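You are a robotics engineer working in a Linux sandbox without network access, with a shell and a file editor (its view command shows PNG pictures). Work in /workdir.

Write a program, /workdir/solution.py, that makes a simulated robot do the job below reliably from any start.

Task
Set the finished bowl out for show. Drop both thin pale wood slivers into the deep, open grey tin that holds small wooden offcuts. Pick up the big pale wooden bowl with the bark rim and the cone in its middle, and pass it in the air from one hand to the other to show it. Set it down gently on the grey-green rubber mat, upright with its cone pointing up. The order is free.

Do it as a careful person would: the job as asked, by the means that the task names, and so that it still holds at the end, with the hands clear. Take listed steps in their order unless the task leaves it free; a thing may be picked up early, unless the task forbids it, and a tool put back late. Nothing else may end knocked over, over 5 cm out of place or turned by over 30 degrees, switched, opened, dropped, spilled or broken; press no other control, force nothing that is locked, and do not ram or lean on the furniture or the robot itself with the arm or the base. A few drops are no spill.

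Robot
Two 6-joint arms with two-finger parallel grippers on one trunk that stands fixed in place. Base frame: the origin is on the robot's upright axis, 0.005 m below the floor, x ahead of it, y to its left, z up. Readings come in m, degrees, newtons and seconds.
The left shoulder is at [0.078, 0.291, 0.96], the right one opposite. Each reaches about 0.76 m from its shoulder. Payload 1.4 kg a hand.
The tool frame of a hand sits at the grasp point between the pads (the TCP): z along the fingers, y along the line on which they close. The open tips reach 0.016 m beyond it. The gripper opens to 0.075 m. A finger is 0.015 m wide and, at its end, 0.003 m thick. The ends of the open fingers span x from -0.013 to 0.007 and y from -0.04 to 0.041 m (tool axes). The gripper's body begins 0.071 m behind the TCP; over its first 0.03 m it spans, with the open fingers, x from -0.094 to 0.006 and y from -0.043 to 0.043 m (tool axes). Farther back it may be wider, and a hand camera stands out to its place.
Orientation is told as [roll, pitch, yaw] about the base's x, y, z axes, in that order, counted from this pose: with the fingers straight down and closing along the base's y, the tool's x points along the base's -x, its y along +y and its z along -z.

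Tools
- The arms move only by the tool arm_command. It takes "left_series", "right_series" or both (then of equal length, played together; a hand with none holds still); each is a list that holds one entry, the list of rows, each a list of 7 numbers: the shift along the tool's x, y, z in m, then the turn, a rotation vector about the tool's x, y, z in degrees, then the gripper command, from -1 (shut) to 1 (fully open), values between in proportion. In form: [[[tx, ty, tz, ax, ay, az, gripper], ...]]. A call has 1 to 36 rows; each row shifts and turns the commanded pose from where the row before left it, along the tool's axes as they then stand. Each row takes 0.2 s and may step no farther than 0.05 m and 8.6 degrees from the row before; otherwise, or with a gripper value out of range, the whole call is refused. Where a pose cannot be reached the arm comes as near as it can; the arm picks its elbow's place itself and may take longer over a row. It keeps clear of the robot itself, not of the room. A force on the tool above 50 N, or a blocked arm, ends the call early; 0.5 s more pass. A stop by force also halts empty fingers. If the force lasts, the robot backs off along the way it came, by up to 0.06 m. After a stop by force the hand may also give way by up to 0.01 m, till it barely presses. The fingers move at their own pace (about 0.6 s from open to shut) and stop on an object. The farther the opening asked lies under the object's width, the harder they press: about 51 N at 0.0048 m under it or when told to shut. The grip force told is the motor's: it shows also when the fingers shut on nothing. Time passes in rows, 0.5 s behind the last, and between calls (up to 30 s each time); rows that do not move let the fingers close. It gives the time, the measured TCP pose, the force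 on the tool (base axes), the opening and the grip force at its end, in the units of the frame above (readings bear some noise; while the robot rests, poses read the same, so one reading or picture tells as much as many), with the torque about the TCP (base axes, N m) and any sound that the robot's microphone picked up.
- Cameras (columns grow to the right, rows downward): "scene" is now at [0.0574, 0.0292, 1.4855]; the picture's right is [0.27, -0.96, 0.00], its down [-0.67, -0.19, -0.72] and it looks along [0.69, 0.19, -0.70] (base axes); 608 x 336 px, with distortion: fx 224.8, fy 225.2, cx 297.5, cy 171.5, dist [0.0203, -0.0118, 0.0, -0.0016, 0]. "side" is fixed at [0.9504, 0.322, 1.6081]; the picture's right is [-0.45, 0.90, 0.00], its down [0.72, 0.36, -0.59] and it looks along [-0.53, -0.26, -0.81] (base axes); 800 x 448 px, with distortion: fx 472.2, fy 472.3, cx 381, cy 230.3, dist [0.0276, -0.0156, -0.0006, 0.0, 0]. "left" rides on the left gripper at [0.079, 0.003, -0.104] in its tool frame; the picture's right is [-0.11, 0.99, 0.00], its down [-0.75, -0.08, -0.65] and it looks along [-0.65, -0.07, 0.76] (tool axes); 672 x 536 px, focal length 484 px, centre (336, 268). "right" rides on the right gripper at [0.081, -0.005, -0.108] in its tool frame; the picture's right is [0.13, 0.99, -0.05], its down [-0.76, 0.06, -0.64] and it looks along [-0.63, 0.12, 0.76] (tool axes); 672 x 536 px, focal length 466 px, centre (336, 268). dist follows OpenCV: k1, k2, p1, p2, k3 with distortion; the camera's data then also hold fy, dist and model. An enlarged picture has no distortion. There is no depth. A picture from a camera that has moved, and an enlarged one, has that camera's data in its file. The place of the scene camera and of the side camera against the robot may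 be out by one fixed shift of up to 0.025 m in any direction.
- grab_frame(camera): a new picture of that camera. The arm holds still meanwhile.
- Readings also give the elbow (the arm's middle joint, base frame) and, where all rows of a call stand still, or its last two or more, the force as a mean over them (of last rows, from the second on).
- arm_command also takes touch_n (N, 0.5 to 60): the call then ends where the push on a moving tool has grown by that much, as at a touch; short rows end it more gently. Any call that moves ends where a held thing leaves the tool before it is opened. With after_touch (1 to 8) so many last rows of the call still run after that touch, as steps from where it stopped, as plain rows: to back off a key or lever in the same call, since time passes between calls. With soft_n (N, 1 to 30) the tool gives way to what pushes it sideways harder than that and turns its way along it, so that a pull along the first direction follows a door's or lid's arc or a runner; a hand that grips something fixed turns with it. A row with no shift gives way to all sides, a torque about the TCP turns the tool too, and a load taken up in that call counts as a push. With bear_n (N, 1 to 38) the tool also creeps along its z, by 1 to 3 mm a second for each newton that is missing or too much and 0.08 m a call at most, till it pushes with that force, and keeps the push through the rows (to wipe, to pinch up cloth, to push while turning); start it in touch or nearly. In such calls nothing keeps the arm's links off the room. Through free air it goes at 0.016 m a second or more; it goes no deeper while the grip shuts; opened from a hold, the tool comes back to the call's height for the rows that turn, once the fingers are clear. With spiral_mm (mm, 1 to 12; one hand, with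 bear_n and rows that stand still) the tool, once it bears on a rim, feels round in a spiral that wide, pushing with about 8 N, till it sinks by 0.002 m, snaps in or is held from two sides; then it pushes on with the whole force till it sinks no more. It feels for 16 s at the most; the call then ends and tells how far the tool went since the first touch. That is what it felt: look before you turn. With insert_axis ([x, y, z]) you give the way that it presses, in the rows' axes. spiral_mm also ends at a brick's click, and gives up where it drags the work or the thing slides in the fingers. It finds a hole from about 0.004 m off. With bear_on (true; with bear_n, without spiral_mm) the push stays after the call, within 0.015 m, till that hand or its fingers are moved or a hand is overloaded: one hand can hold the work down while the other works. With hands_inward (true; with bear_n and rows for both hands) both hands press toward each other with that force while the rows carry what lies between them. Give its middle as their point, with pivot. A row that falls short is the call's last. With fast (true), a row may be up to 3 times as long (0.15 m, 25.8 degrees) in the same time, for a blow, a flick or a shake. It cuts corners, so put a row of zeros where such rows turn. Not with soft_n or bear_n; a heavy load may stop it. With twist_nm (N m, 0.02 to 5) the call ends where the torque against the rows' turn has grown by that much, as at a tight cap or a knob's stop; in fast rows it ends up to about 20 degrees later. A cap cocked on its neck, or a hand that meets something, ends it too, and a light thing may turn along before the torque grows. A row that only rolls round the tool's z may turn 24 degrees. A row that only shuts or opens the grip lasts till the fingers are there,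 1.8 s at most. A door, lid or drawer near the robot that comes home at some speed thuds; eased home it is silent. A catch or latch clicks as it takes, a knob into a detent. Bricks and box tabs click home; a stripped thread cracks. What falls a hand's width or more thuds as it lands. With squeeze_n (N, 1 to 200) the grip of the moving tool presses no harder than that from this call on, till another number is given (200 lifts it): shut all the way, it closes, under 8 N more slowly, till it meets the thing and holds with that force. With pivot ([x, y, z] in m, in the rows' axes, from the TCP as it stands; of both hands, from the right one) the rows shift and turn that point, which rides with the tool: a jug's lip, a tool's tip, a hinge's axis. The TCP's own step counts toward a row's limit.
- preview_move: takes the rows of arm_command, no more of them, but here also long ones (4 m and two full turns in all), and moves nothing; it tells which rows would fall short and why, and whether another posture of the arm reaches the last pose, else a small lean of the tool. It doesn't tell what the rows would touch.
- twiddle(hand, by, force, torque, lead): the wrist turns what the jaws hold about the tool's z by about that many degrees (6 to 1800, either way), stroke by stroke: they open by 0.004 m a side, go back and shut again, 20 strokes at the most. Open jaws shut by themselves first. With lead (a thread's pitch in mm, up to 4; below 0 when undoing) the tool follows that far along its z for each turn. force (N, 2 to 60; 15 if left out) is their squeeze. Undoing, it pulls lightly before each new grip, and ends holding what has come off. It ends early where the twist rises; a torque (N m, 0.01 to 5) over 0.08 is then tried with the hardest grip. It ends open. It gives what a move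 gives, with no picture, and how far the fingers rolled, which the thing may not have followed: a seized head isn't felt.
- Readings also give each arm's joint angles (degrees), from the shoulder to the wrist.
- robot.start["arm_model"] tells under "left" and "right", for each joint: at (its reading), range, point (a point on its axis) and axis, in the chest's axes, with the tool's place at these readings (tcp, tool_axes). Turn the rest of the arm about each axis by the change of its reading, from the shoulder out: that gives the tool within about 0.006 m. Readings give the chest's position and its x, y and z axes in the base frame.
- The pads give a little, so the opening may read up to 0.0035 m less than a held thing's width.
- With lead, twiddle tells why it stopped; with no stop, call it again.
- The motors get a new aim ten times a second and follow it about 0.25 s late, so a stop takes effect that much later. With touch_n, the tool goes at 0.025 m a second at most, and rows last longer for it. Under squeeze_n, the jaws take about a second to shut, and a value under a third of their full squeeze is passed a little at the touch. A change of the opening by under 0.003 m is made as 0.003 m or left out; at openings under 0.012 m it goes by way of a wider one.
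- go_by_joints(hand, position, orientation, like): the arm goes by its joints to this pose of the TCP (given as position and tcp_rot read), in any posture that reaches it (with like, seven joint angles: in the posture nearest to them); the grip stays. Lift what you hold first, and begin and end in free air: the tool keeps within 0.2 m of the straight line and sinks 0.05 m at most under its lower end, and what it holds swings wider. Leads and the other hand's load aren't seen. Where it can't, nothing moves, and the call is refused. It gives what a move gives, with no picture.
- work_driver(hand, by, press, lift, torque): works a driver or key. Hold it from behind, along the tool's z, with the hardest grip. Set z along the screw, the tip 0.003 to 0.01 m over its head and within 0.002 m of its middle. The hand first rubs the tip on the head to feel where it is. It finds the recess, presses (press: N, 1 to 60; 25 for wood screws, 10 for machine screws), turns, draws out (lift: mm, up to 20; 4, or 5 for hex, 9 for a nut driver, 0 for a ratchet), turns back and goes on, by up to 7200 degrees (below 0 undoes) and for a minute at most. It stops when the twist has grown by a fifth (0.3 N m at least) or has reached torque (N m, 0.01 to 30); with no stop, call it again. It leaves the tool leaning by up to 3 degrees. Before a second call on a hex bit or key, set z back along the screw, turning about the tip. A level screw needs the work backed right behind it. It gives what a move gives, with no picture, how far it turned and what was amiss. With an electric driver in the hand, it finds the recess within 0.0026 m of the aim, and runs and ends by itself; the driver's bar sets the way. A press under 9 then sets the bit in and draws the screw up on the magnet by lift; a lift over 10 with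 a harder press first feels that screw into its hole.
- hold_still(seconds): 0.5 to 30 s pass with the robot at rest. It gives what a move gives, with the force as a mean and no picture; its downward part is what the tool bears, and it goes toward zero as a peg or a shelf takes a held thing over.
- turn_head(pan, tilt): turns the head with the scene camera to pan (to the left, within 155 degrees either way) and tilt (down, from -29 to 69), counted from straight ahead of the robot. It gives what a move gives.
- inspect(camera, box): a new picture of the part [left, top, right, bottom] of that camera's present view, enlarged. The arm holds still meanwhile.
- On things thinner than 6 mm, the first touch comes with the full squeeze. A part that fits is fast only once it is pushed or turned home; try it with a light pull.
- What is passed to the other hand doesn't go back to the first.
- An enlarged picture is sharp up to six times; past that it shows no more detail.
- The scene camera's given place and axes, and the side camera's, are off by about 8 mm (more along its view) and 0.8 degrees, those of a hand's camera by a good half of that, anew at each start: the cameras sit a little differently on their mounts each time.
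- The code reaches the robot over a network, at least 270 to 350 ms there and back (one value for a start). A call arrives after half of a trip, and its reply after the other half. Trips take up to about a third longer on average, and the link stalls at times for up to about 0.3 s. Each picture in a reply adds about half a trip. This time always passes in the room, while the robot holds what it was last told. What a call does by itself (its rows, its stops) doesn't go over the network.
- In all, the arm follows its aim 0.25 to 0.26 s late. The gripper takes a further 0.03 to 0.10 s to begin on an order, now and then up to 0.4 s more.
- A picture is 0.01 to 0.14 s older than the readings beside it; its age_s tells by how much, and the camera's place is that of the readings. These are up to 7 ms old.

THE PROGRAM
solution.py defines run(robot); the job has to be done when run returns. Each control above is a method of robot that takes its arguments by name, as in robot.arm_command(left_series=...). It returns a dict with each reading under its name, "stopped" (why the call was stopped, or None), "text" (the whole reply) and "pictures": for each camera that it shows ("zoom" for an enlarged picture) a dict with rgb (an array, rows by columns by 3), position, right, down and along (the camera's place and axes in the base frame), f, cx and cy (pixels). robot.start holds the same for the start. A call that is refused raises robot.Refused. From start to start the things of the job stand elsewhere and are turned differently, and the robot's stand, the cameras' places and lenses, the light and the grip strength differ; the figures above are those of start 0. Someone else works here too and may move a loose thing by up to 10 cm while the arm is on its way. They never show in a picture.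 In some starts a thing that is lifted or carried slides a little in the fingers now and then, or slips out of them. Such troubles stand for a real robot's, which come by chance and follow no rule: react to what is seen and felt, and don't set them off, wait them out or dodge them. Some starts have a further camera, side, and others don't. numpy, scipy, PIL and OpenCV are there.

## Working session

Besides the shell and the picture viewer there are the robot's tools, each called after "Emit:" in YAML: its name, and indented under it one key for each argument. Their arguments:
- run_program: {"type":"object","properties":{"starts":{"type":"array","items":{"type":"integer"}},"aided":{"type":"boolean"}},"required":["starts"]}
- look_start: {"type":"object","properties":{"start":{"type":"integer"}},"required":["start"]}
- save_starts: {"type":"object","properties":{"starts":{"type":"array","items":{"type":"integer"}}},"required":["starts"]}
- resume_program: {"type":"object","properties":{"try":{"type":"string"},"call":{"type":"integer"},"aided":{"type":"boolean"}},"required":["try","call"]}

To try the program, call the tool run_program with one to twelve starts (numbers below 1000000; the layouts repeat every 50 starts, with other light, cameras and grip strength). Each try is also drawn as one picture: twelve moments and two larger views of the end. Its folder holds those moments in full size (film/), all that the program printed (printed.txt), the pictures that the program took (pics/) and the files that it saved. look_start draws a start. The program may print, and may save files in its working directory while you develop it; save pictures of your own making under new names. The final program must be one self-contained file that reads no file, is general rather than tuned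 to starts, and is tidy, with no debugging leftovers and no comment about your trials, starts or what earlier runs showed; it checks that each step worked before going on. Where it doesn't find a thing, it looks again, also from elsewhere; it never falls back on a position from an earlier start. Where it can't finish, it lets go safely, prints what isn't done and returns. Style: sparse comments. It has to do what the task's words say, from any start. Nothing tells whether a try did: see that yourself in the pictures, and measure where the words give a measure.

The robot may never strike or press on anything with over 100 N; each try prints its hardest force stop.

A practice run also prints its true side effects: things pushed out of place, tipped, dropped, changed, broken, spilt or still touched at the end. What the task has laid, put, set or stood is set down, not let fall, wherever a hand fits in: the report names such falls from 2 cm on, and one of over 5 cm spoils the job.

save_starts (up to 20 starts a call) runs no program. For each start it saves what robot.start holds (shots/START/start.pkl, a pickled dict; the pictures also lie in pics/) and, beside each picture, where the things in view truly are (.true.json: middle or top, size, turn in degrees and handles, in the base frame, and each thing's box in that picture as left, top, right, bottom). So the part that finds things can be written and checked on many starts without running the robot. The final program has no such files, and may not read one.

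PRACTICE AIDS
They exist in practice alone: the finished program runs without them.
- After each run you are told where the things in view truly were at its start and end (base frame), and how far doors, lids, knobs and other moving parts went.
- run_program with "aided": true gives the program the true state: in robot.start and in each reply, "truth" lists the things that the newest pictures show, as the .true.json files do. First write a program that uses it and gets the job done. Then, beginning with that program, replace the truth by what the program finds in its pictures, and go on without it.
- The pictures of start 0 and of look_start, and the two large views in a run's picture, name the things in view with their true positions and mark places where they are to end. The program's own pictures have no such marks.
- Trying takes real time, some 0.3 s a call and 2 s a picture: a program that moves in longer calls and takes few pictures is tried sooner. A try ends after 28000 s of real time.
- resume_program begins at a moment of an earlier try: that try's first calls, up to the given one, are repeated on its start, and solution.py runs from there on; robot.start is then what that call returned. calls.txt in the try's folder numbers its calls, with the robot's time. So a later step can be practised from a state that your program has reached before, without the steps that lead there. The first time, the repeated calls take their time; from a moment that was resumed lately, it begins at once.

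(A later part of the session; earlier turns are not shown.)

```bash
cd /workdir; ls; ls dev dev/parts runs; cat dev/parts/10_head.py dev/parts/20_view.py
```

```text
dev
pics
runs
shots
solution.py
start0
dev:
a1.py
a2.py
a3.py
a4.py
a5.py
a6.py
base0.py
base1.py
base2.py
cam.py
e1.py
e2.py
e3.py
e4.py
kin.py
lib.py
logm.py
mont.py
parts
t2.py
truth.py

dev/parts:
10_head.py
20_view.py
30_arm.py
40_bench.py

runs:
003_start0
004_start0
005_start0
006_start2
007_start2
008_start1
008_start2
008_start3
008_start4
008_start5
008_start6
"""Drop the two slivers into the scrap tin, pass the bowl between the hands and stand it on the mat.

The things' places and the errors of cameras and arms are estimated together, by fitting outlines
to the pictures. Lengths are in metres and angles in degrees; a pose is a pair (place, axes).
"""
import itertools

import cv2
import numpy as np
from scipy import ndimage
from scipy.spatial import cKDTree
from scipy.spatial.transform import Rotation

UP = np.array([0.0, 0.0, 1.0])
FLAT = np.array([1.0, 1.0, 0.0])
DOWN = np.diag([-1.0, 1.0, -1.0])

WIDEST = 0.075
TIP = np.array([0.003, 0.0, 0.016])
STIFFNESS = np.array([80.0, 80.0, 80.0, 10.0, 10.0, 10.0])  # N m per radian
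# A fingertip as its hand's camera sees it, in tool axes with y counted from the pad.
FINGER_OUTLINE = np.array([[6, 10.8, -20], [6, 6.9, -8], [6, 5, 4], [5.2, 3.3, 16], [5.2, 0.2, 16],
                           [-6.9, 0, 12], [-11.8, 0, 6], [-19.5, 0, -3]]) / 1000

MAT_THICKNESS = 0.005
SLIVER_THICKNESS = 0.004
# The bowl's rough proportions, in mean radii of its rim, and the rise of its wall.
CONE_HEIGHT, MOUTH_RADIUS, RIM_HEIGHT, WALL_RISE = 0.85, 0.18, 0.565, 0.52


class Setback(Exception):
    """A step did not work out."""


def unit(v):
    v = np.asarray(v, float)
    return v / np.maximum(np.linalg.norm(v, axis=-1, keepdims=True), 1e-12)


def rotation(vector):
    return cv2.Rodrigues(np.radians(np.asarray(vector, float)))[0]


def rotation_vector(R):
    return Rotation.from_matrix(R).as_rotvec(degrees=True)


def toward(angle):
    angle = np.radians(angle)
    return np.stack([np.cos(angle), np.sin(angle), np.zeros_like(angle)], -1)


def heading(v):
    return np.degrees(np.arctan2(v[1], v[0]))


def wrap(angle):
    return (angle + 180) % 360 - 180


def compose(a, b):
    return a[0] + a[1] @ b[0], a[1] @ b[1]


def inverse(a):
    return -a[1].T @ a[0], a[1].T


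def small_pose(six):
    return six[:3], rotation(six[3:])


def shifted(pose, by):
    return pose[0] + by, pose[1]


def leaning(yaw, lean, tilt=0.0):
    """Tool axes with the fingers down, leaning toward the heading yaw and tilted across it."""
    return rotation(UP * yaw) @ rotation([tilt, 0, 0]) @ rotation([0, -lean, 0]) @ DOWN


def level_grid(low, high, step, z):
    x, y = np.meshgrid(np.arange(low[0], high[0], step), np.arange(low[1], high[1], step))
    return np.stack([x, y, np.full_like(x, z)], -1)


def sample(image, uv):
    """The picture's values at these pixels, zero outside it."""
    uv = np.clip(uv, -9999, 9999).astype(np.float32)
    values = cv2.remap(image, uv.reshape(-1, uv.shape[-2], 2), None, cv2.INTER_LINEAR)
    return values.reshape(uv.shape[:-1] + image.shape[2:])


def disc(diameter):
    return cv2.getStructuringElement(cv2.MORPH_ELLIPSE, (diameter, diameter))


def peaks(score, apart, count):
    found = np.argwhere(score == ndimage.maximum_filter(score, apart))
    return sorted(map(tuple, found), key=lambda at: -score[at])[:count]
class View:
    """A picture and its camera. A hand's camera comes with the hand that carries it."""

    def __init__(self, picture, belief, camera, hand=None):
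        self.belief, self.camera, self.hand = belief, camera, hand
        self.rgb = cv2.GaussianBlur(np.asarray(picture["rgb"], np.float32), (0, 0), 0.7)
        self.light = np.log(self.rgb[..., :2].mean(2) + 20)
        self.f = np.array([picture["f"], picture.get("fy", picture["f"])], float)
        self.c = np.array([picture["cx"], picture["cy"]], float) - 0.5
        self.dist = np.array(picture.get("dist", np.zeros(5)), float)
        axes = np.array([picture["right"], picture["down"], picture["along"]], float).T
        self.given = np.array(picture["position"], float), Rotation.from_matrix(axes).as_matrix()
        self.unknowns = [camera]
        if hand:
            self.q, self.opening = hand.q.copy(), hand.width
            self.given = compose(inverse(hand.arm.pose(hand.q)), self.given)
            self.unknowns += [camera + part for part in (" joints", " tool", " play")]
        self.free = np.zeros(self.light.shape, np.float32)
        self.free[2:-2, 2:-2] = 1
        self.place()

    def place(self):
        pose = compose(self.given, small_pose(self.belief[self.camera]))
        if self.hand:
            self.tool = self.hand.pose(self.q)
            pose = compose(self.tool, pose)
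        self.p, self.R = pose

    def project(self, points):
        d = (np.asarray(points, float) - self.p) @ self.R
        n = d[..., :2] / np.maximum(d[..., 2:], 1e-3)
        if self.dist.any():
            k1, k2, p1, p2, k3 = self.dist
            x, y = np.clip(n[..., 0], -2, 2), np.clip(n[..., 1], -2, 2)
            r = np.minimum(x * x + y * y, 3.0)
            shear = np.stack([2 * p1 * x * y + p2 * (r + 2 * x * x), p1 * (r + 2 * y * y) + 2 * p2 * x * y], -1)
            n = n * (1 + k1 * r + k2 * r * r + k3 * r ** 3)[..., None] + shear
        return n * self.f + self.c

    def on_level(self, uv, z):
        """Where the rays through these pixels of an undistorted picture meet the height z."""
        n = (np.asarray(uv, float) - self.c) / self.f
        rays = np.concatenate([n, np.ones_like(n[..., :1])], -1) @ self.R.T
        return self.p + rays * ((z - self.p[2]) / np.minimum(rays[..., 2], -1e-3))[..., None]

    def pixels_per_metre(self, point):
        return self.f[0] / max((point - self.p) @ self.R[:, 2], 0.03)

    def colours(self, points):
        return sample(self.rgb, self.project(points))

    def sees(self, points):
        return sample(self.free, self.project(points)) > 0.99

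    def silhouette(self, points, grow=0):
        mask = np.zeros(self.free.shape, np.uint8)
        points = points[(points - self.p) @ self.R[:, 2] > 0.02]
        if len(points) > 2:
            hull = cv2.convexHull(np.clip(self.project(points), -9999, 9999).round().astype(np.int32))
            cv2.fillConvexPoly(mask, hull, 1)
            cv2.polylines(mask, [hull], True, 1, 1 + 2 * grow)
        return mask > 0

    def hide(self, points, grow=2):
        self.free[self.silhouette(points, grow)] = 0

    def hide_balls(self, centres, radii):
        for centre, radius, uv in zip(centres, radii, self.project(centres)):
            if (centre - self.p) @ self.R[:, 2] > 0.06:
                cv2.circle(self.free, (int(uv[0]), int(uv[1])), int(radius * self.pixels_per_metre(centre)), 0, -1)

    def trace(self, points, tangents):
        """Pixels of an outline and its normals, which point to its right: the brighter side."""
        uv = self.project(points)
        along = unit(self.project(points + 1e-4 * tangents) - uv)
        return uv, along[..., ::-1] * [-1, 1]

    def contrast(self, uv, normal, reach):
        bright, dark = uv + reach * normal, uv - reach * normal
        seen = np.minimum(sample(self.free, bright), sample(self.free, dark)) > 0.99
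        return (sample(self.light, bright) - sample(self.light, dark)) * seen

    def edges(self, uv, normal, width):
        """How far along each normal the best edge lies, and whether there is one."""
        steps = np.linspace(-width, width, 2 * int(min(4 * width, 30)) + 1)
        rise = self.contrast(uv[:, None] + steps[:, None] * normal[:, None], normal[:, None], 1.2)
        best = (rise * (1 - 0.4 * (steps / width) ** 2)).argmax(1)
        return steps[best], (rise[np.arange(len(uv)), best] > 0.055) & (np.abs(steps[best]) < width)


class Belief:
    """One Gaussian estimate over named groups of unknowns."""

    def __init__(self):
        self.mean, self.cov, self.slots = np.zeros(0), np.zeros((0, 0)), {}
        self.random = np.random.default_rng(0)

    def __getitem__(self, name):
        return self.mean[self.slots[name]]

    def __contains__(self, name):
        return name in self.slots

    def spread(self, name):
        return np.sqrt(self.cov.diagonal()[self.slots[name]])

    def assume(self, name, value, spread):
        if name not in self.slots:
            self.slots[name] = len(self.mean) + np.arange(len(spread))
            self.mean, self.cov = np.pad(self.mean, (0, len(spread))), np.pad(self.cov, (0, len(spread)))
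        slots = self.slots[name]
        self.mean[slots], self.cov[slots], self.cov[:, slots] = value, 0, 0
        self.loosen(name, spread)

    def loosen(self, name, spread):
        self.cov[self.slots[name], self.slots[name]] += np.square(spread)

    def fit(self, view, names, outline, rough=0.0006, need=0.55):
        """Update from the edges along outline(), which gives points and tangents good to `rough`.

        Returns the share of the visible outline that was found, or 0 and changes nothing.
        """
        slots = np.concatenate([self.slots[name] for name in view.unknowns + names])
        root = np.linalg.cholesky(self.cov[np.ix_(slots, slots)] + 1e-12 * np.eye(len(slots)))
        prior, gain = self.mean, np.linalg.solve(root, self.cov[slots]).T

        def trace(u):
            self.mean = prior + gain @ u
            view.place()
            return view.trace(*outline())

        view.place()
        points = outline()[0]
        seen = view.sees(points)
        if seen.sum() < 12:
            return 0.0
        noise = np.hypot(0.5, rough * view.pixels_per_metre(np.median(points[seen], 0)))
        u, information, share = EdgeSearch(view, trace, noise).solve(len(slots))
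        if share < need or u @ u > 45:
            trace(0 * u)
            return 0.0
        trace(u)
        self.cov = self.cov + gain @ (np.linalg.inv(information) - np.eye(len(u))) @ gain.T
        return share


class EdgeSearch:
    """Finds the unknowns u, standard normal beforehand, that lay trace(u) on a picture's edges."""

    def __init__(self, view, trace, noise):
        self.view, self.trace, self.noise = view, trace, noise

    def linearise(self, u):
        self.origin = u
        self.uv, self.normal = self.trace(u)
        self.slope = np.stack([(self.trace(u + 0.01 * e)[0] - self.uv) / 0.01 for e in np.eye(len(u))], -1)
        inside = (np.abs(self.uv / self.view.free.shape[::-1] - 0.5) < 0.6).all(1)
        self.slope[~inside] = 0
        _, sizes, modes = np.linalg.svd(self.slope.reshape(-1, len(u)), full_matrices=False)
        return sizes / np.sqrt(max(inside.sum(), 1)), modes

    def pixels(self, u):
        return self.uv + np.tensordot(u - self.origin, self.slope, (-1, -1))

    def score(self, u, reach):
        rise = np.clip(self.view.contrast(self.pixels(u), self.normal, reach), -0.3, 0.3)
        return rise.mean(-1) * np.exp(-0.008 * (u * u).sum(-1))

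    def refine(self, u, widths):
        across = np.einsum("ni,nik->nk", self.normal, self.slope)
        for width in widths:
            uv = self.pixels(u)
            offset, found = self.view.edges(uv, self.normal, width)
            wanted, scale = offset + across @ u, max(self.noise, width / 4)
            for _ in range(3):
                # Neighbouring edge points err together, so they count as twenty at the most.
                weight = found / (scale ** 2 + (wanted - across @ u) ** 2 / 2) * 20 / max(found.sum(), 40)
                information = np.eye(len(u)) + (across.T * weight) @ across
                u = np.linalg.solve(information, (across.T * weight) @ wanted)
        matched = found & (np.abs(wanted - across @ u) < 2 * self.noise)
        return u, information, matched.sum() / max((sample(self.view.free, uv) > 0.99).sum(), 20)

    def solve(self, count):
        sizes, modes = self.linearise(np.zeros(count))
        fine, trials = 3 * self.noise, []
        for start in np.outer([0, -1, 1, -2, 2] if sizes[0] > 25 else [0], modes[0]):
            sizes, modes = self.linearise(start)
            spread = np.minimum(1.3, 25 / np.maximum(sizes[:8], 1e-6))
            guesses = start + self.view.belief.random.normal(size=(2500, len(spread))) * spread @ modes[:8]
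            reach = np.clip(sizes[0] / 3, 2, 7)
            for guess in [start, *guesses[np.argsort(-self.score(guesses, reach))[:8]]]:
                u = self.refine(guess, [fine + 2 * reach, fine + reach, fine + 1, fine])[0]
                trials.append((self.score(u, 1.5 * self.noise + 0.5), u))
        u = max(trials, key=lambda trial: trial[0])[1]
        for width in (fine + 4, fine + 1, fine):
            self.linearise(u)
            u, information, share = self.refine(u, [width])
        return u, information, share
```

```bash
cd /workdir; cat dev/parts/30_arm.py dev/parts/40_bench.py
```

```text
class Arm:
    """Kinematics of one arm."""

    def __init__(self, model, chest):
        used = [0, 1, 3, 4, 5, 6]
        at, point, axis = (np.array(model[key], float)[used] for key in ("at", "point", "axis"))
        self.low, self.high = np.array(model["range"], float)[used].T
        self.side = -np.sign(axis[0, 2])
        self.foot = np.array(chest) + [point[0, 0], point[0, 1], point[1, 2]]
        self.offset = np.linalg.norm((point[1] - point[0])[:2])
        self.upper = np.linalg.norm(point[2] - point[1])
        forearm = point[3] - point[2]
        self.fore = np.linalg.norm(forearm)
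        self.crook = np.degrees(np.arctan2(forearm @ np.cross(axis[1], UP), forearm[2])) - at[1] - at[2]
        wrist = point[4] + axis[4] * ((point[3] - point[4]) @ axis[4])
        self.link = np.linalg.norm(wrist - point[3])
        self.tool = np.array(model["tool_axes"]) @ (np.array(model["tcp"]) - wrist)

    def chain(self, q):
        """Shoulder, elbow, both wrist points and TCP, and the tool's axes."""
        plane = rotation(-self.side * q[0] * UP)
        pitch = q[1] + q[2] + q[3]
        angles = np.radians([q[1], q[1] + q[2] + self.crook, pitch])
        links = np.outer(np.sin(angles), plane[:, 0]) + np.outer(np.cos(angles), UP)
        links *= np.array([[self.upper], [self.fore], [self.link]])
        R = (plane @ rotation([0, pitch - 180, 0]) @ rotation([self.side * (q[4] - 90), 0, 0])
             @ rotation(self.side * q[5] * UP) @ DOWN)
        return np.cumsum([self.foot + self.offset * plane[:, 0], *links, R @ self.tool], axis=0), R

    def pose(self, q):
        points, R = self.chain(q)
        return points[-1], R

    def joints(self, p, R):
        """Joint angles for a tool pose, whatever their ranges; the arm is stretched if it is too far."""
        w = p - R @ self.tool - self.foot
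        M = rotation(-heading(w) * UP) @ R @ DOWN
        pitch = np.arctan2(M[0, 2], M[2, 2]) + np.pi
        swing, roll = np.degrees([-np.arcsin(np.clip(M[1, 2], -1, 1)), np.arctan2(M[1, 0], M[1, 1])])
        r = np.hypot(w[0], w[1]) - self.offset - self.link * np.sin(pitch)
        z = w[2] - self.link * np.cos(pitch)
        c = np.clip((r * r + z * z - self.upper ** 2 - self.fore ** 2) / (2 * self.upper * self.fore), -1, 1)
        bend = np.arccos(c)
        shoulder = np.degrees(np.arctan2(r, z) - np.arctan2(self.fore * np.sin(bend), self.upper + self.fore * c))
        elbow = np.degrees(bend) - self.crook
        return np.array([-self.side * heading(w), shoulder, elbow, np.degrees(pitch) - shoulder - elbow,
                         90 + self.side * swing, self.side * roll])

    def margin(self, q):
        """Degrees left to the nearest joint end, or to a stretched or folded elbow."""
        return min((q - self.low).min(), (self.high - q).min(), (q[2] + self.crook - 18) / 2, 160 - q[2])

    def sag(self, q, centre):
        """Degrees that each joint gives for a newton hung on this point of the tool."""
        def height(angles):
            p, R = self.pose(angles)
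            return p[2] + R[2] @ centre
        levers = np.array([height(q - step) - height(q + step) for step in 0.5 * np.eye(6)]) / np.radians(1)
        return np.degrees(levers / STIFFNESS)


class Hand:
    """One arm: its readings, what it was told, what it bears and where it truly is."""

    def __init__(self, name, start, belief):
        self.name, self.belief = name, belief
        self.arm = Arm(start["arm_model"][name], start["chest position"])
        belief.assume(name, 0, [0.003, 0.003, 0.006, 0.4, 0.4, 0.4])
        belief.assume(name + " joints", 0, [0.5, 0.5, 0.5, 1.2, 1.2, 1.2])
        belief.assume(name + " tool", 0, [0.004, 0.004, 0.004, 2.0, 2.0, 3.5])
        self.forget_play()
        self.weight, self.load_centre = 0.0, np.zeros(3)
        self.read(start)
        self.opening = self.width
        self.resume()

    def read(self, reply):
        axes = Rotation.from_euler("xyz", reply[self.name + "_tcp_rot"], degrees=True).as_matrix() @ DOWN
        self.q = self.arm.joints(np.array(reply[self.name + "_position"]), axes)
        self.width = reply[self.name + "_grip_width"]

    def forget_play(self):
        self.belief.assume(self.name + " play", 0, [0.0012] * 3 + [0.35] * 3)

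    def resume(self):
        """Take the readings as the aim, as after a call that was cut short."""
        self.aim, self.trim = self.q.copy(), np.zeros(6)
        self.told = self.arm.pose(self.command(self.aim, self.weight, self.trim))

    def command(self, q, weight, trim):
        q = q + trim - (weight * self.arm.sag(q, self.load_centre) if weight else 0)
        q[2] = max(q[2], 10 - self.arm.crook)
        return np.clip(q, self.arm.low + 0.3, self.arm.high - 0.3)

    def borne(self):
        """The weight on the hand, from how far its joints give."""
        sag = self.arm.sag(self.q, self.load_centre)
        return (self.q - self.arm.joints(*self.told)) @ sag / (sag @ sag)

    def tool_error(self):
        return small_pose(self.belief[self.name + " tool"] + self.belief[self.name + " play"])

    def pose(self, q=None):
        q = self.q if q is None else q
        return compose(self.arm.pose(q + self.belief[self.name + " joints"]), self.tool_error())

    def solve(self, pose):
        return self.arm.joints(*compose(pose, inverse(self.tool_error()))) - self.belief[self.name + " joints"]

    def tucked(self, direction):
        return np.array([-self.arm.side * direction, -20.0, 100.0, 78.0, 90.0, 0.0])

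    def balls(self, q, opening):
        """Centres and radii of balls that fill the fingers (the first four), the hand and the arm."""
        points, _ = self.arm.chain(q)
        p, R = self.pose(q)
        half = opening / 2
        pairs = [(-0.003, half + 0.002, 0.004, 0.01), (-0.016, half + 0.006, -0.03, 0.02),
                 (-0.015, half + 0.018, -0.072, 0.026), (-0.07, half + 0.018, -0.076, 0.026),
                 (-0.044, 0.055, -0.09, 0.025)]
        body = np.array([(x, side * y, z, r) for x, y, z, r in pairs for side in (1, -1)]
                        + [(-0.044, 0, -0.11, 0.042), (-0.044, 0, -0.166, 0.045), (0.088, 0, -0.112, 0.028),
                           (0.035, 0, -0.12, 0.018)])
        across = toward(90 - self.arm.side * q[0])
        motor = points[3] + 0.05 * np.cross(unit(points[3] - points[2]), across)
        links = np.vstack([motor, np.linspace(points[2], points[1], 7), np.linspace(points[1], points[0], 6)[1:4]])
        return np.vstack([p + body[:, :3] @ R.T, links]), np.append(body[:, 3], np.full(len(links), 0.045))
def ring(radius, z, angles):
    """Points and tangents of a level arc about the origin, brighter outside."""
    return toward(angles) * np.reshape(radius, (-1, 1)) + UP * np.reshape(z, (-1, 1)), toward(angles + 90)


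def tint(rgb):
    """Warmth (red over blue) and redness (red over green), as logarithms."""
    level = np.log(rgb + 8)
    return level[..., :1] - level[..., :0:-1]


class Bench:
    """What stands on the bench, and how it is found in pictures."""

    ANGLES = np.arange(0.0, 360.0, 2.0)

    def __init__(self, belief):
        self.belief = belief
        self.radii = self.flaws = self.top = None
        self.tin_found = False
        self.clutter = np.zeros((0, 3))

    @property
    def height(self):
        return self.belief["mat"][2] - MAT_THICKNESS

    @property
    def mat(self):
        return self.belief["mat"][:3]

    @property
    def tin(self):
        """The middle of the tin's mouth."""
        x, y, _, depth = self.belief["tin"]
        return np.array([x, y, self.height + depth])

    @property
    def bowl(self):
        """The pose of the bowl's foot."""
        x, y, z, roll, pitch, yaw = self.belief["bowl"]
        return np.array([x, y, self.height + z]), rotation([roll, pitch, 0]) @ rotation(UP * yaw)

    def expect_bowl(self, pose, shift, turn):
        p, R = pose
        axis = np.cross(UP, R[:, 2])
        tilt = unit(axis) * np.degrees(np.arctan2(np.linalg.norm(axis), R[2, 2]))
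        yaw = heading((rotation(-tilt) @ R)[:, 0])
        self.belief.assume("bowl", [p[0], p[1], p[2] - self.height, tilt[0], tilt[1], yaw], [shift] * 3 + [turn] * 3)

    def wood_colour(self, view):
        """The colour of the bench top in this picture."""
        grid = level_grid([0.38, -0.45], [0.75, 0.6], 0.008, self.height if "mat" in self.belief else 0.8)
        colours = view.colours(grid)[view.sees(grid)]
        if len(colours) < 50:
            colours = view.rgb.reshape(-1, 3)[::50]
        warm = colours[colours[:, 0] >= np.percentile(colours[:, 0], 90) * 0.7]
        return np.median(warm, 0)

    def mat_corners(self, grow=0.0):
        yaw, length, width = self.belief["mat"][3:]
        corners = np.array([[1, -1, 0], [1, 1, 0], [-1, 1, 0], [-1, -1, 0]]) * [length / 2 + grow, width / 2 + grow, 0]
        return self.mat + corners @ rotation(UP * yaw).T

    def fit_mat(self, view, need=0.55):
        along = np.linspace(0.04, 0.96, 24)[:, None, None]
        corners = self.mat_corners()
        facing = (np.cross(np.roll(corners, -1, 0) - corners, UP) * (view.p - corners)).sum(1) > 0

        def outline():
            starts = self.mat_corners()
            sides = np.roll(starts, -1, 0) - starts
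            points = starts + along * sides - np.outer(facing, UP) * MAT_THICKNESS
            return points.reshape(-1, 3), np.tile(unit(sides), (len(along), 1))
        return self.belief.fit(view, ["mat"], outline, need=need)

    def spot_mats(self, view, z):
        """Dark, even squares on the wood at about this height: middle, turn and side of the likeliest."""
        step, band, found = 0.005, 4, []
        plan = level_grid([-0.6, -0.6], [0.6, 0.6], step, 0.0)
        for yaw in range(-45, 45, 5):
            grid = plan @ rotation(UP * yaw).T + [0.5, 0.0, z]
            light = sample(view.light, view.project(grid))
            warmth = tint(view.colours(grid))[..., 0]
            woodiness = light + warmth
            allowed = view.sees(grid) & (np.abs(grid[..., 0] - 0.55) < 0.3)
            for side in range(31, 63, 2):
                inner = cv2.blur(woodiness, (side - 2, side - 2))
                uneven = np.sqrt(np.maximum(cv2.blur(woodiness ** 2, (side - 2, side - 2)) - inner ** 2, 0))
                rises = []
                for axis, way in itertools.product((0, 1), (1, -1)):
                    strip = cv2.blur(woodiness, (band - 1, side) if axis else (side, band - 1))
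                    rises.append(np.roll(strip, way * ((side + band) // 2), axis)
                                 - np.roll(strip, way * ((side - band) // 2), axis))
                score = (np.min(rises, 0) + 0.5 * np.mean(rises, 0) - uneven) * allowed
                at = np.unravel_index(score.argmax(), score.shape)
                found.append((score[at], grid[at], yaw, side * step))
        best = []
        for score, middle, yaw, side in sorted(found, key=lambda entry: -entry[0]):
            if score > 0.15 and all(np.linalg.norm(middle - other[0]) > 0.1 for other in best):
                best.append((middle, yaw, side))
        return best[:3]

    @staticmethod
    def tin_outline(radius, depth, away):
        """The far wall against the bright lip, the lip against the near wall, and that against the bench."""
        far = ring(radius - 0.002, depth, np.linspace(-100, 100, 40) + away)
        near = ring(radius, depth - 0.002, np.linspace(120, 240, 24) + away)
        foot = ring(radius - 0.001, 0.0, np.linspace(100, 260, 24) + away)
        return np.vstack([far[0], near[0], foot[0]]), np.vstack([far[1], -near[1], foot[1]])

    def fit_tin(self, view):
        away = heading(self.tin - view.p)

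        def outline():
            x, y, radius, depth = self.belief["tin"]
            points, tangents = self.tin_outline(radius, depth, away)
            return points + [x, y, self.height], tangents
        return self.belief.fit(view, ["mat", "tin"], outline, rough=0.0008, need=0.5)

    def spot_tins(self, view):
        """Places where something round, dark and grey stands, likeliest first."""
        wood = self.wood_colour(view)
        grey = np.clip((tint(wood)[0] - tint(view.rgb)[..., 0]) / 0.3, 0, 1)
        dark = np.clip(np.log(wood[0] / (view.rgb[..., 0] + 1)) / 0.6, 0, 1)
        tinny = cv2.GaussianBlur((dark * (0.5 + 0.5 * grey) * view.free).astype(np.float32), (0, 0), 0.7)
        tinny[view.silhouette(self.mat_corners())] *= 0.4
        grid = level_grid([0.25, -0.75], [0.85, 0.75], 0.007, self.height)
        angles = np.arange(0.0, 360.0, 20.0)
        inside = sample(tinny, view.project(grid[:, :, None] + ring(0.034, 0.04, angles)[0])).mean(-1)
        around = sample(tinny, view.project(grid[:, :, None] + ring(0.074, 0.03, angles)[0])).mean(-1)
        score = inside - around
        return [grid[at] for at in peaks(score, 13, 5) if score[at] > 0.25]

    def holds_offcuts(self, view):
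        """Whether the tin is deep, grey inside and has bits of wood in it."""
        _, _, radius, depth = self.belief["tin"]
        grid = level_grid([-radius] * 2, [radius] * 2, 0.0015, 0.0)
        warmth = tint(view.colours(self.tin + grid))[np.linalg.norm(grid, axis=-1) < 0.85 * radius, 0]
        wood = tint(self.wood_colour(view))[0]
        grey = np.percentile(warmth, 35)
        return depth > 0.8 * radius and wood - grey > 0.25 and (warmth > (grey + wood) / 2).mean() > 0.015

    def tin_points(self):
        _, _, radius, depth = self.belief["tin"]
        return np.vstack([self.tin + ring(radius, -z, self.ANGLES[::7])[0] for z in np.linspace(0, depth, 5)])

    def rim(self):
        """The line where the bark meets the inside of the bowl, in the bowl's own axes."""
        _, _, x, y, z, size = self.belief["form"]
        radii = self.radii * size
        return ring(radii, z + WALL_RISE * (radii - radii.mean()), self.ANGLES)[0] + [x, y, 0]

    def fit_bowl(self, view, need=0.55):
        p, R = self.bowl
        from_above = unit(view.p - p - R[:, 2] * self.belief["form"][0]) @ R[:, 2] > 0.3

        def outline():
            place, axes = self.bowl
            points = self.rim()
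            tangents = unit(np.roll(points, 2, 0) - np.roll(points, -2, 0))
            if from_above:
                cone, mouth = self.belief["form"][:2]
                lip = ring(mouth, cone, self.ANGLES[::3])
                points, tangents = np.vstack([points, lip[0]]), np.vstack([tangents, lip[1]])
            return place + points @ axes.T, tangents @ axes.T
        return self.belief.fit(view, ["mat", "bowl", "form"], outline, rough=0.001, need=need)

    def bowl_points(self, pose):
        """Points all over the bowl's underside, rim and cone."""
        rim = self.rim()[::3]
        cone, mouth = self.belief["form"][:2]
        edge = rim + 0.006 * toward(self.ANGLES[::3])
        wall = [edge - (toward(self.ANGLES[::3]) + WALL_RISE * UP) * inward - 0.008 * UP
                for inward in (0, 0.02, 0.04, 0.06)]
        points = np.vstack([rim, *wall, ring(mouth + 0.003, cone, self.ANGLES[::12])[0]])
        return pose[0] + points @ pose[1].T

    def follow_rim(self, view, mouth, size):
        """Follow the bark round the cone whose mouth shows at this pixel: foot, radii and clearness."""
        foot = view.on_level(mouth, self.height + CONE_HEIGHT * size) - UP * CONE_HEIGHT * size
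        radii = size * np.arange(0.68, 1.4, 0.008)
        spokes = toward(self.ANGLES)[:, None] * radii[:, None]
        points = foot + spokes + UP * (RIM_HEIGHT * size + WALL_RISE * (radii - size))[:, None]
        light = sample(view.light, view.project(points))
        fall = np.roll(light, 2, 1) - np.roll(light, -2, 1)
        dimmed = np.maximum.accumulate(light, 1) - np.roll(light, 3, 1)
        gain = (np.clip(fall, -0.1, 0.25) + 0.1 * fall - 0.5 * np.clip(dimmed - 0.1, 0, 0.4))
        gain *= ndimage.minimum_filter1d(view.sees(points), 7, 1)
        gain[:, :3] = gain[:, -3:] = 0
        jumps = 0.012 * np.abs(np.subtract.outer(*[np.arange(len(radii))] * 2)) ** 1.5
        total, choices, count = np.zeros(len(radii)), [], len(self.ANGLES)
        for row in np.vstack([gain[-30:], gain, gain[:30]]):
            options = total - jumps
            choices.append(options.argmax(1))
            total = options.max(1) + row
        path = [total.argmax()]
        for choice in choices[:0:-1]:
            path.append(choice[path[-1]])
        path = np.array(path[::-1][30:30 + count])
        return foot, radii[path], (gain[np.arange(count), path] > 0.08).mean()

    def spot_bowls(self, view, low, high):
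        """Dark mouths in pale wood with bark all round them: their places, likeliest first."""
        size = 0.14
        grid = level_grid(low, high, 0.004, self.height + CONE_HEIGHT * size)
        light = sample(view.light, view.project(grid))
        soft = cv2.GaussianBlur(light, (0, 0), 1.0)
        around = [np.roll(soft, np.round(10 * toward(angle)[:2]).astype(int), (0, 1)) for angle in self.ANGLES[::15]]
        hollow = cv2.filter2D(light, -1, disc(13) / disc(13).sum())
        score = (0.7 * np.mean(around, 0) + 0.3 * np.min(around, 0) - hollow)
        score *= ndimage.minimum_filter(view.sees(grid), 11)
        found = [(self.follow_rim(view, view.project(grid[at]), size)[2], grid[at])
                 for at in peaks(score, 15, 6) if score[at] > 0.15]
        return [mouth for _, mouth in sorted(found, key=lambda entry: -entry[0])]

    def learn_bowl(self, view, mouth):
        """Measure the standing bowl whose cone opens at about this place."""
        self.belief.assume("mouth", [*mouth[:2], 0.025], [0.006, 0.006, 0.003])

        def outline():
            x, y, radius = self.belief["mouth"]
            points, tangents = ring(radius, mouth[2], self.ANGLES[::3])
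            return points + [x, y, 0], tangents
        if not self.belief.fit(view, ["mouth"], outline, need=0.7):
            return False
        x, y, radius = self.belief["mouth"]
        pixel, size = view.project([x, y, mouth[2]]), radius / MOUTH_RADIUS
        for _ in range(3):
            foot, radii, clearness = self.follow_rim(view, pixel, size)
            size = radii.mean()
        if clearness < 0.75 or not 0.1 < size < 0.19:
            return False
        self.radii = ndimage.gaussian_filter1d(radii, 1.5, mode="wrap")
        self.belief.assume("form", [CONE_HEIGHT * size, radius, 0, 0, RIM_HEIGHT * size, 1],
                           [0.003, 0.002, 0.002, 0.002, 0.003, 0.02])
        self.belief.assume("bowl", [*foot[:2], 0, 0, 0, 0], [0.008, 0.008, 0.0015, 0.1, 0.1, 0.3])
        inward = (toward(self.ANGLES) + WALL_RISE * UP)[:, None] * np.linspace(0.008, 0.025, 8)[:, None]
        wall = sample(view.light, view.project(foot + self.rim()[:, None] - inward)).mean(1)
        stained = ndimage.median_filter(wall, 25, mode="wrap") - wall > 0.15
        notched = ndimage.median_filter(radii, 17, mode="wrap") - radii > 0.006
        self.flaws = self.ANGLES[stained | notched]
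        return self.fit_bowl(view) > 0

    def map_clutter(self, view):
        """Stack up points wherever something that is not wood rises from the bench top."""
        wood = self.wood_colour(view)
        off_tint = np.abs(tint(view.rgb) - tint(wood)) / [0.3, 0.13]
        woody = (off_tint.max(-1) < 1) & (view.rgb[..., 0] > 0.45 * wood[0])
        known = view.silhouette(self.mat_corners(), 2) | view.silhouette(self.tin_points(), 2)
        if self.radii is not None:
            known |= view.silhouette(self.bowl_points(self.bowl), 3)
        grid = level_grid([0.2, -0.9], [0.95, 0.95], 0.0125, self.height)
        bare = sample((woody | known).astype(np.float32), view.project(grid)) > 0.5
        labels, _ = ndimage.label(ndimage.binary_opening(bare, np.ones((6, 6))))
        largest = labels == np.bincount(labels[labels > 0], minlength=2).argmax()
        top = np.zeros(bare.shape, np.uint8)
        cv2.fillConvexPoly(top, cv2.convexHull(np.argwhere(largest)[:, ::-1].astype(np.int32)), 1)
        self.top = cKDTree(grid[top > 0][:, :2])
        cells = grid[ndimage.binary_erosion(top, iterations=3)]
        levels = np.arange(0.01, 0.3, 0.015)
        columns = cells[:, None] + UP * levels[:, None]
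        foreign = sample((~woody & ~known) * view.free, view.project(columns))
        evidence = np.cumsum(foreign - 0.65, 1)
        filled = (np.arange(len(levels)) <= evidence.argmax(1)[:, None]) & (foreign[:, :2].min(1) > 0.5)[:, None]
        self.clutter = columns[filled & (evidence.max(1) > 0.5)[:, None]]

    def spot_slivers(self, view, middle, reach):
        """Thin pale strips that lie on the mat or the bench: middle, heading and length, clearest first."""
        step = 0.001
        grid = level_grid(middle[:2] - reach, middle[:2] + reach, step, self.mat[2] + SLIVER_THICKNESS)
        uv = view.project(grid)
        free = view.free * ~view.silhouette(self.tin_points(), 1)
        if self.radii is not None:
            free *= ~view.silhouette(self.bowl_points(self.bowl))
        rgb, seen = sample(view.rgb, uv), sample(free, uv) > 0.99
        wood = self.wood_colour(view)
        pale = rgb.min(-1)
        ground = cv2.morphologyEx(pale, cv2.MORPH_OPEN, disc(21))
        standing_out = pale - ground
        mask = (standing_out > 0.5 * cv2.dilate(standing_out, disc(15))) & (pale > 1.2 * ground + 8) & seen
        labels, _ = ndimage.label(ndimage.binary_opening(mask, np.ones((2, 2))))
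        found = []
        for label, box in enumerate(ndimage.find_objects(labels), 1):
            box = tuple(slice(max(s.start - 8, 0), s.stop + 8) for s in box)
            blob = labels[box] == label
            if not 70 < blob.sum() < 1200:
                continue
            points = grid[box][blob]
            spreads, axes = np.linalg.eigh(np.cov(points[:, :2].T))
            width, length = np.sqrt(13 * np.abs(spreads))
            colour = np.median(rgb[box][blob], 0)
            border = ndimage.binary_dilation(blob, iterations=7) & ~ndimage.binary_dilation(blob, iterations=3)
            clearness = colour.min() / np.percentile(pale[box][border] + 1, 75)
            whiter = colour.min() > 1.15 * wood.min() and tint(colour)[0] < tint(wood)[0] - 0.15
            centre = points.mean(0)
            on_bench = self.top is None or self.top.query(centre[:2])[0] < 0.012
            if whiter and on_bench and clearness > 1.2 and 0.022 < length < 0.09 and width < min(0.017, length / 2.2):
                if np.abs((centre - self.mat) @ rotation(UP * self.belief["mat"][3]))[:2].max() > self.belief["mat"][4] / 2:
                    centre = view.on_level(view.project(centre), self.height + SLIVER_THICKNESS)
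                found.append((clearness * colour.min(), centre, heading(axes[:, 1]), length))
        return [entry[1:] for entry in sorted(found, key=lambda entry: -entry[0])]
```

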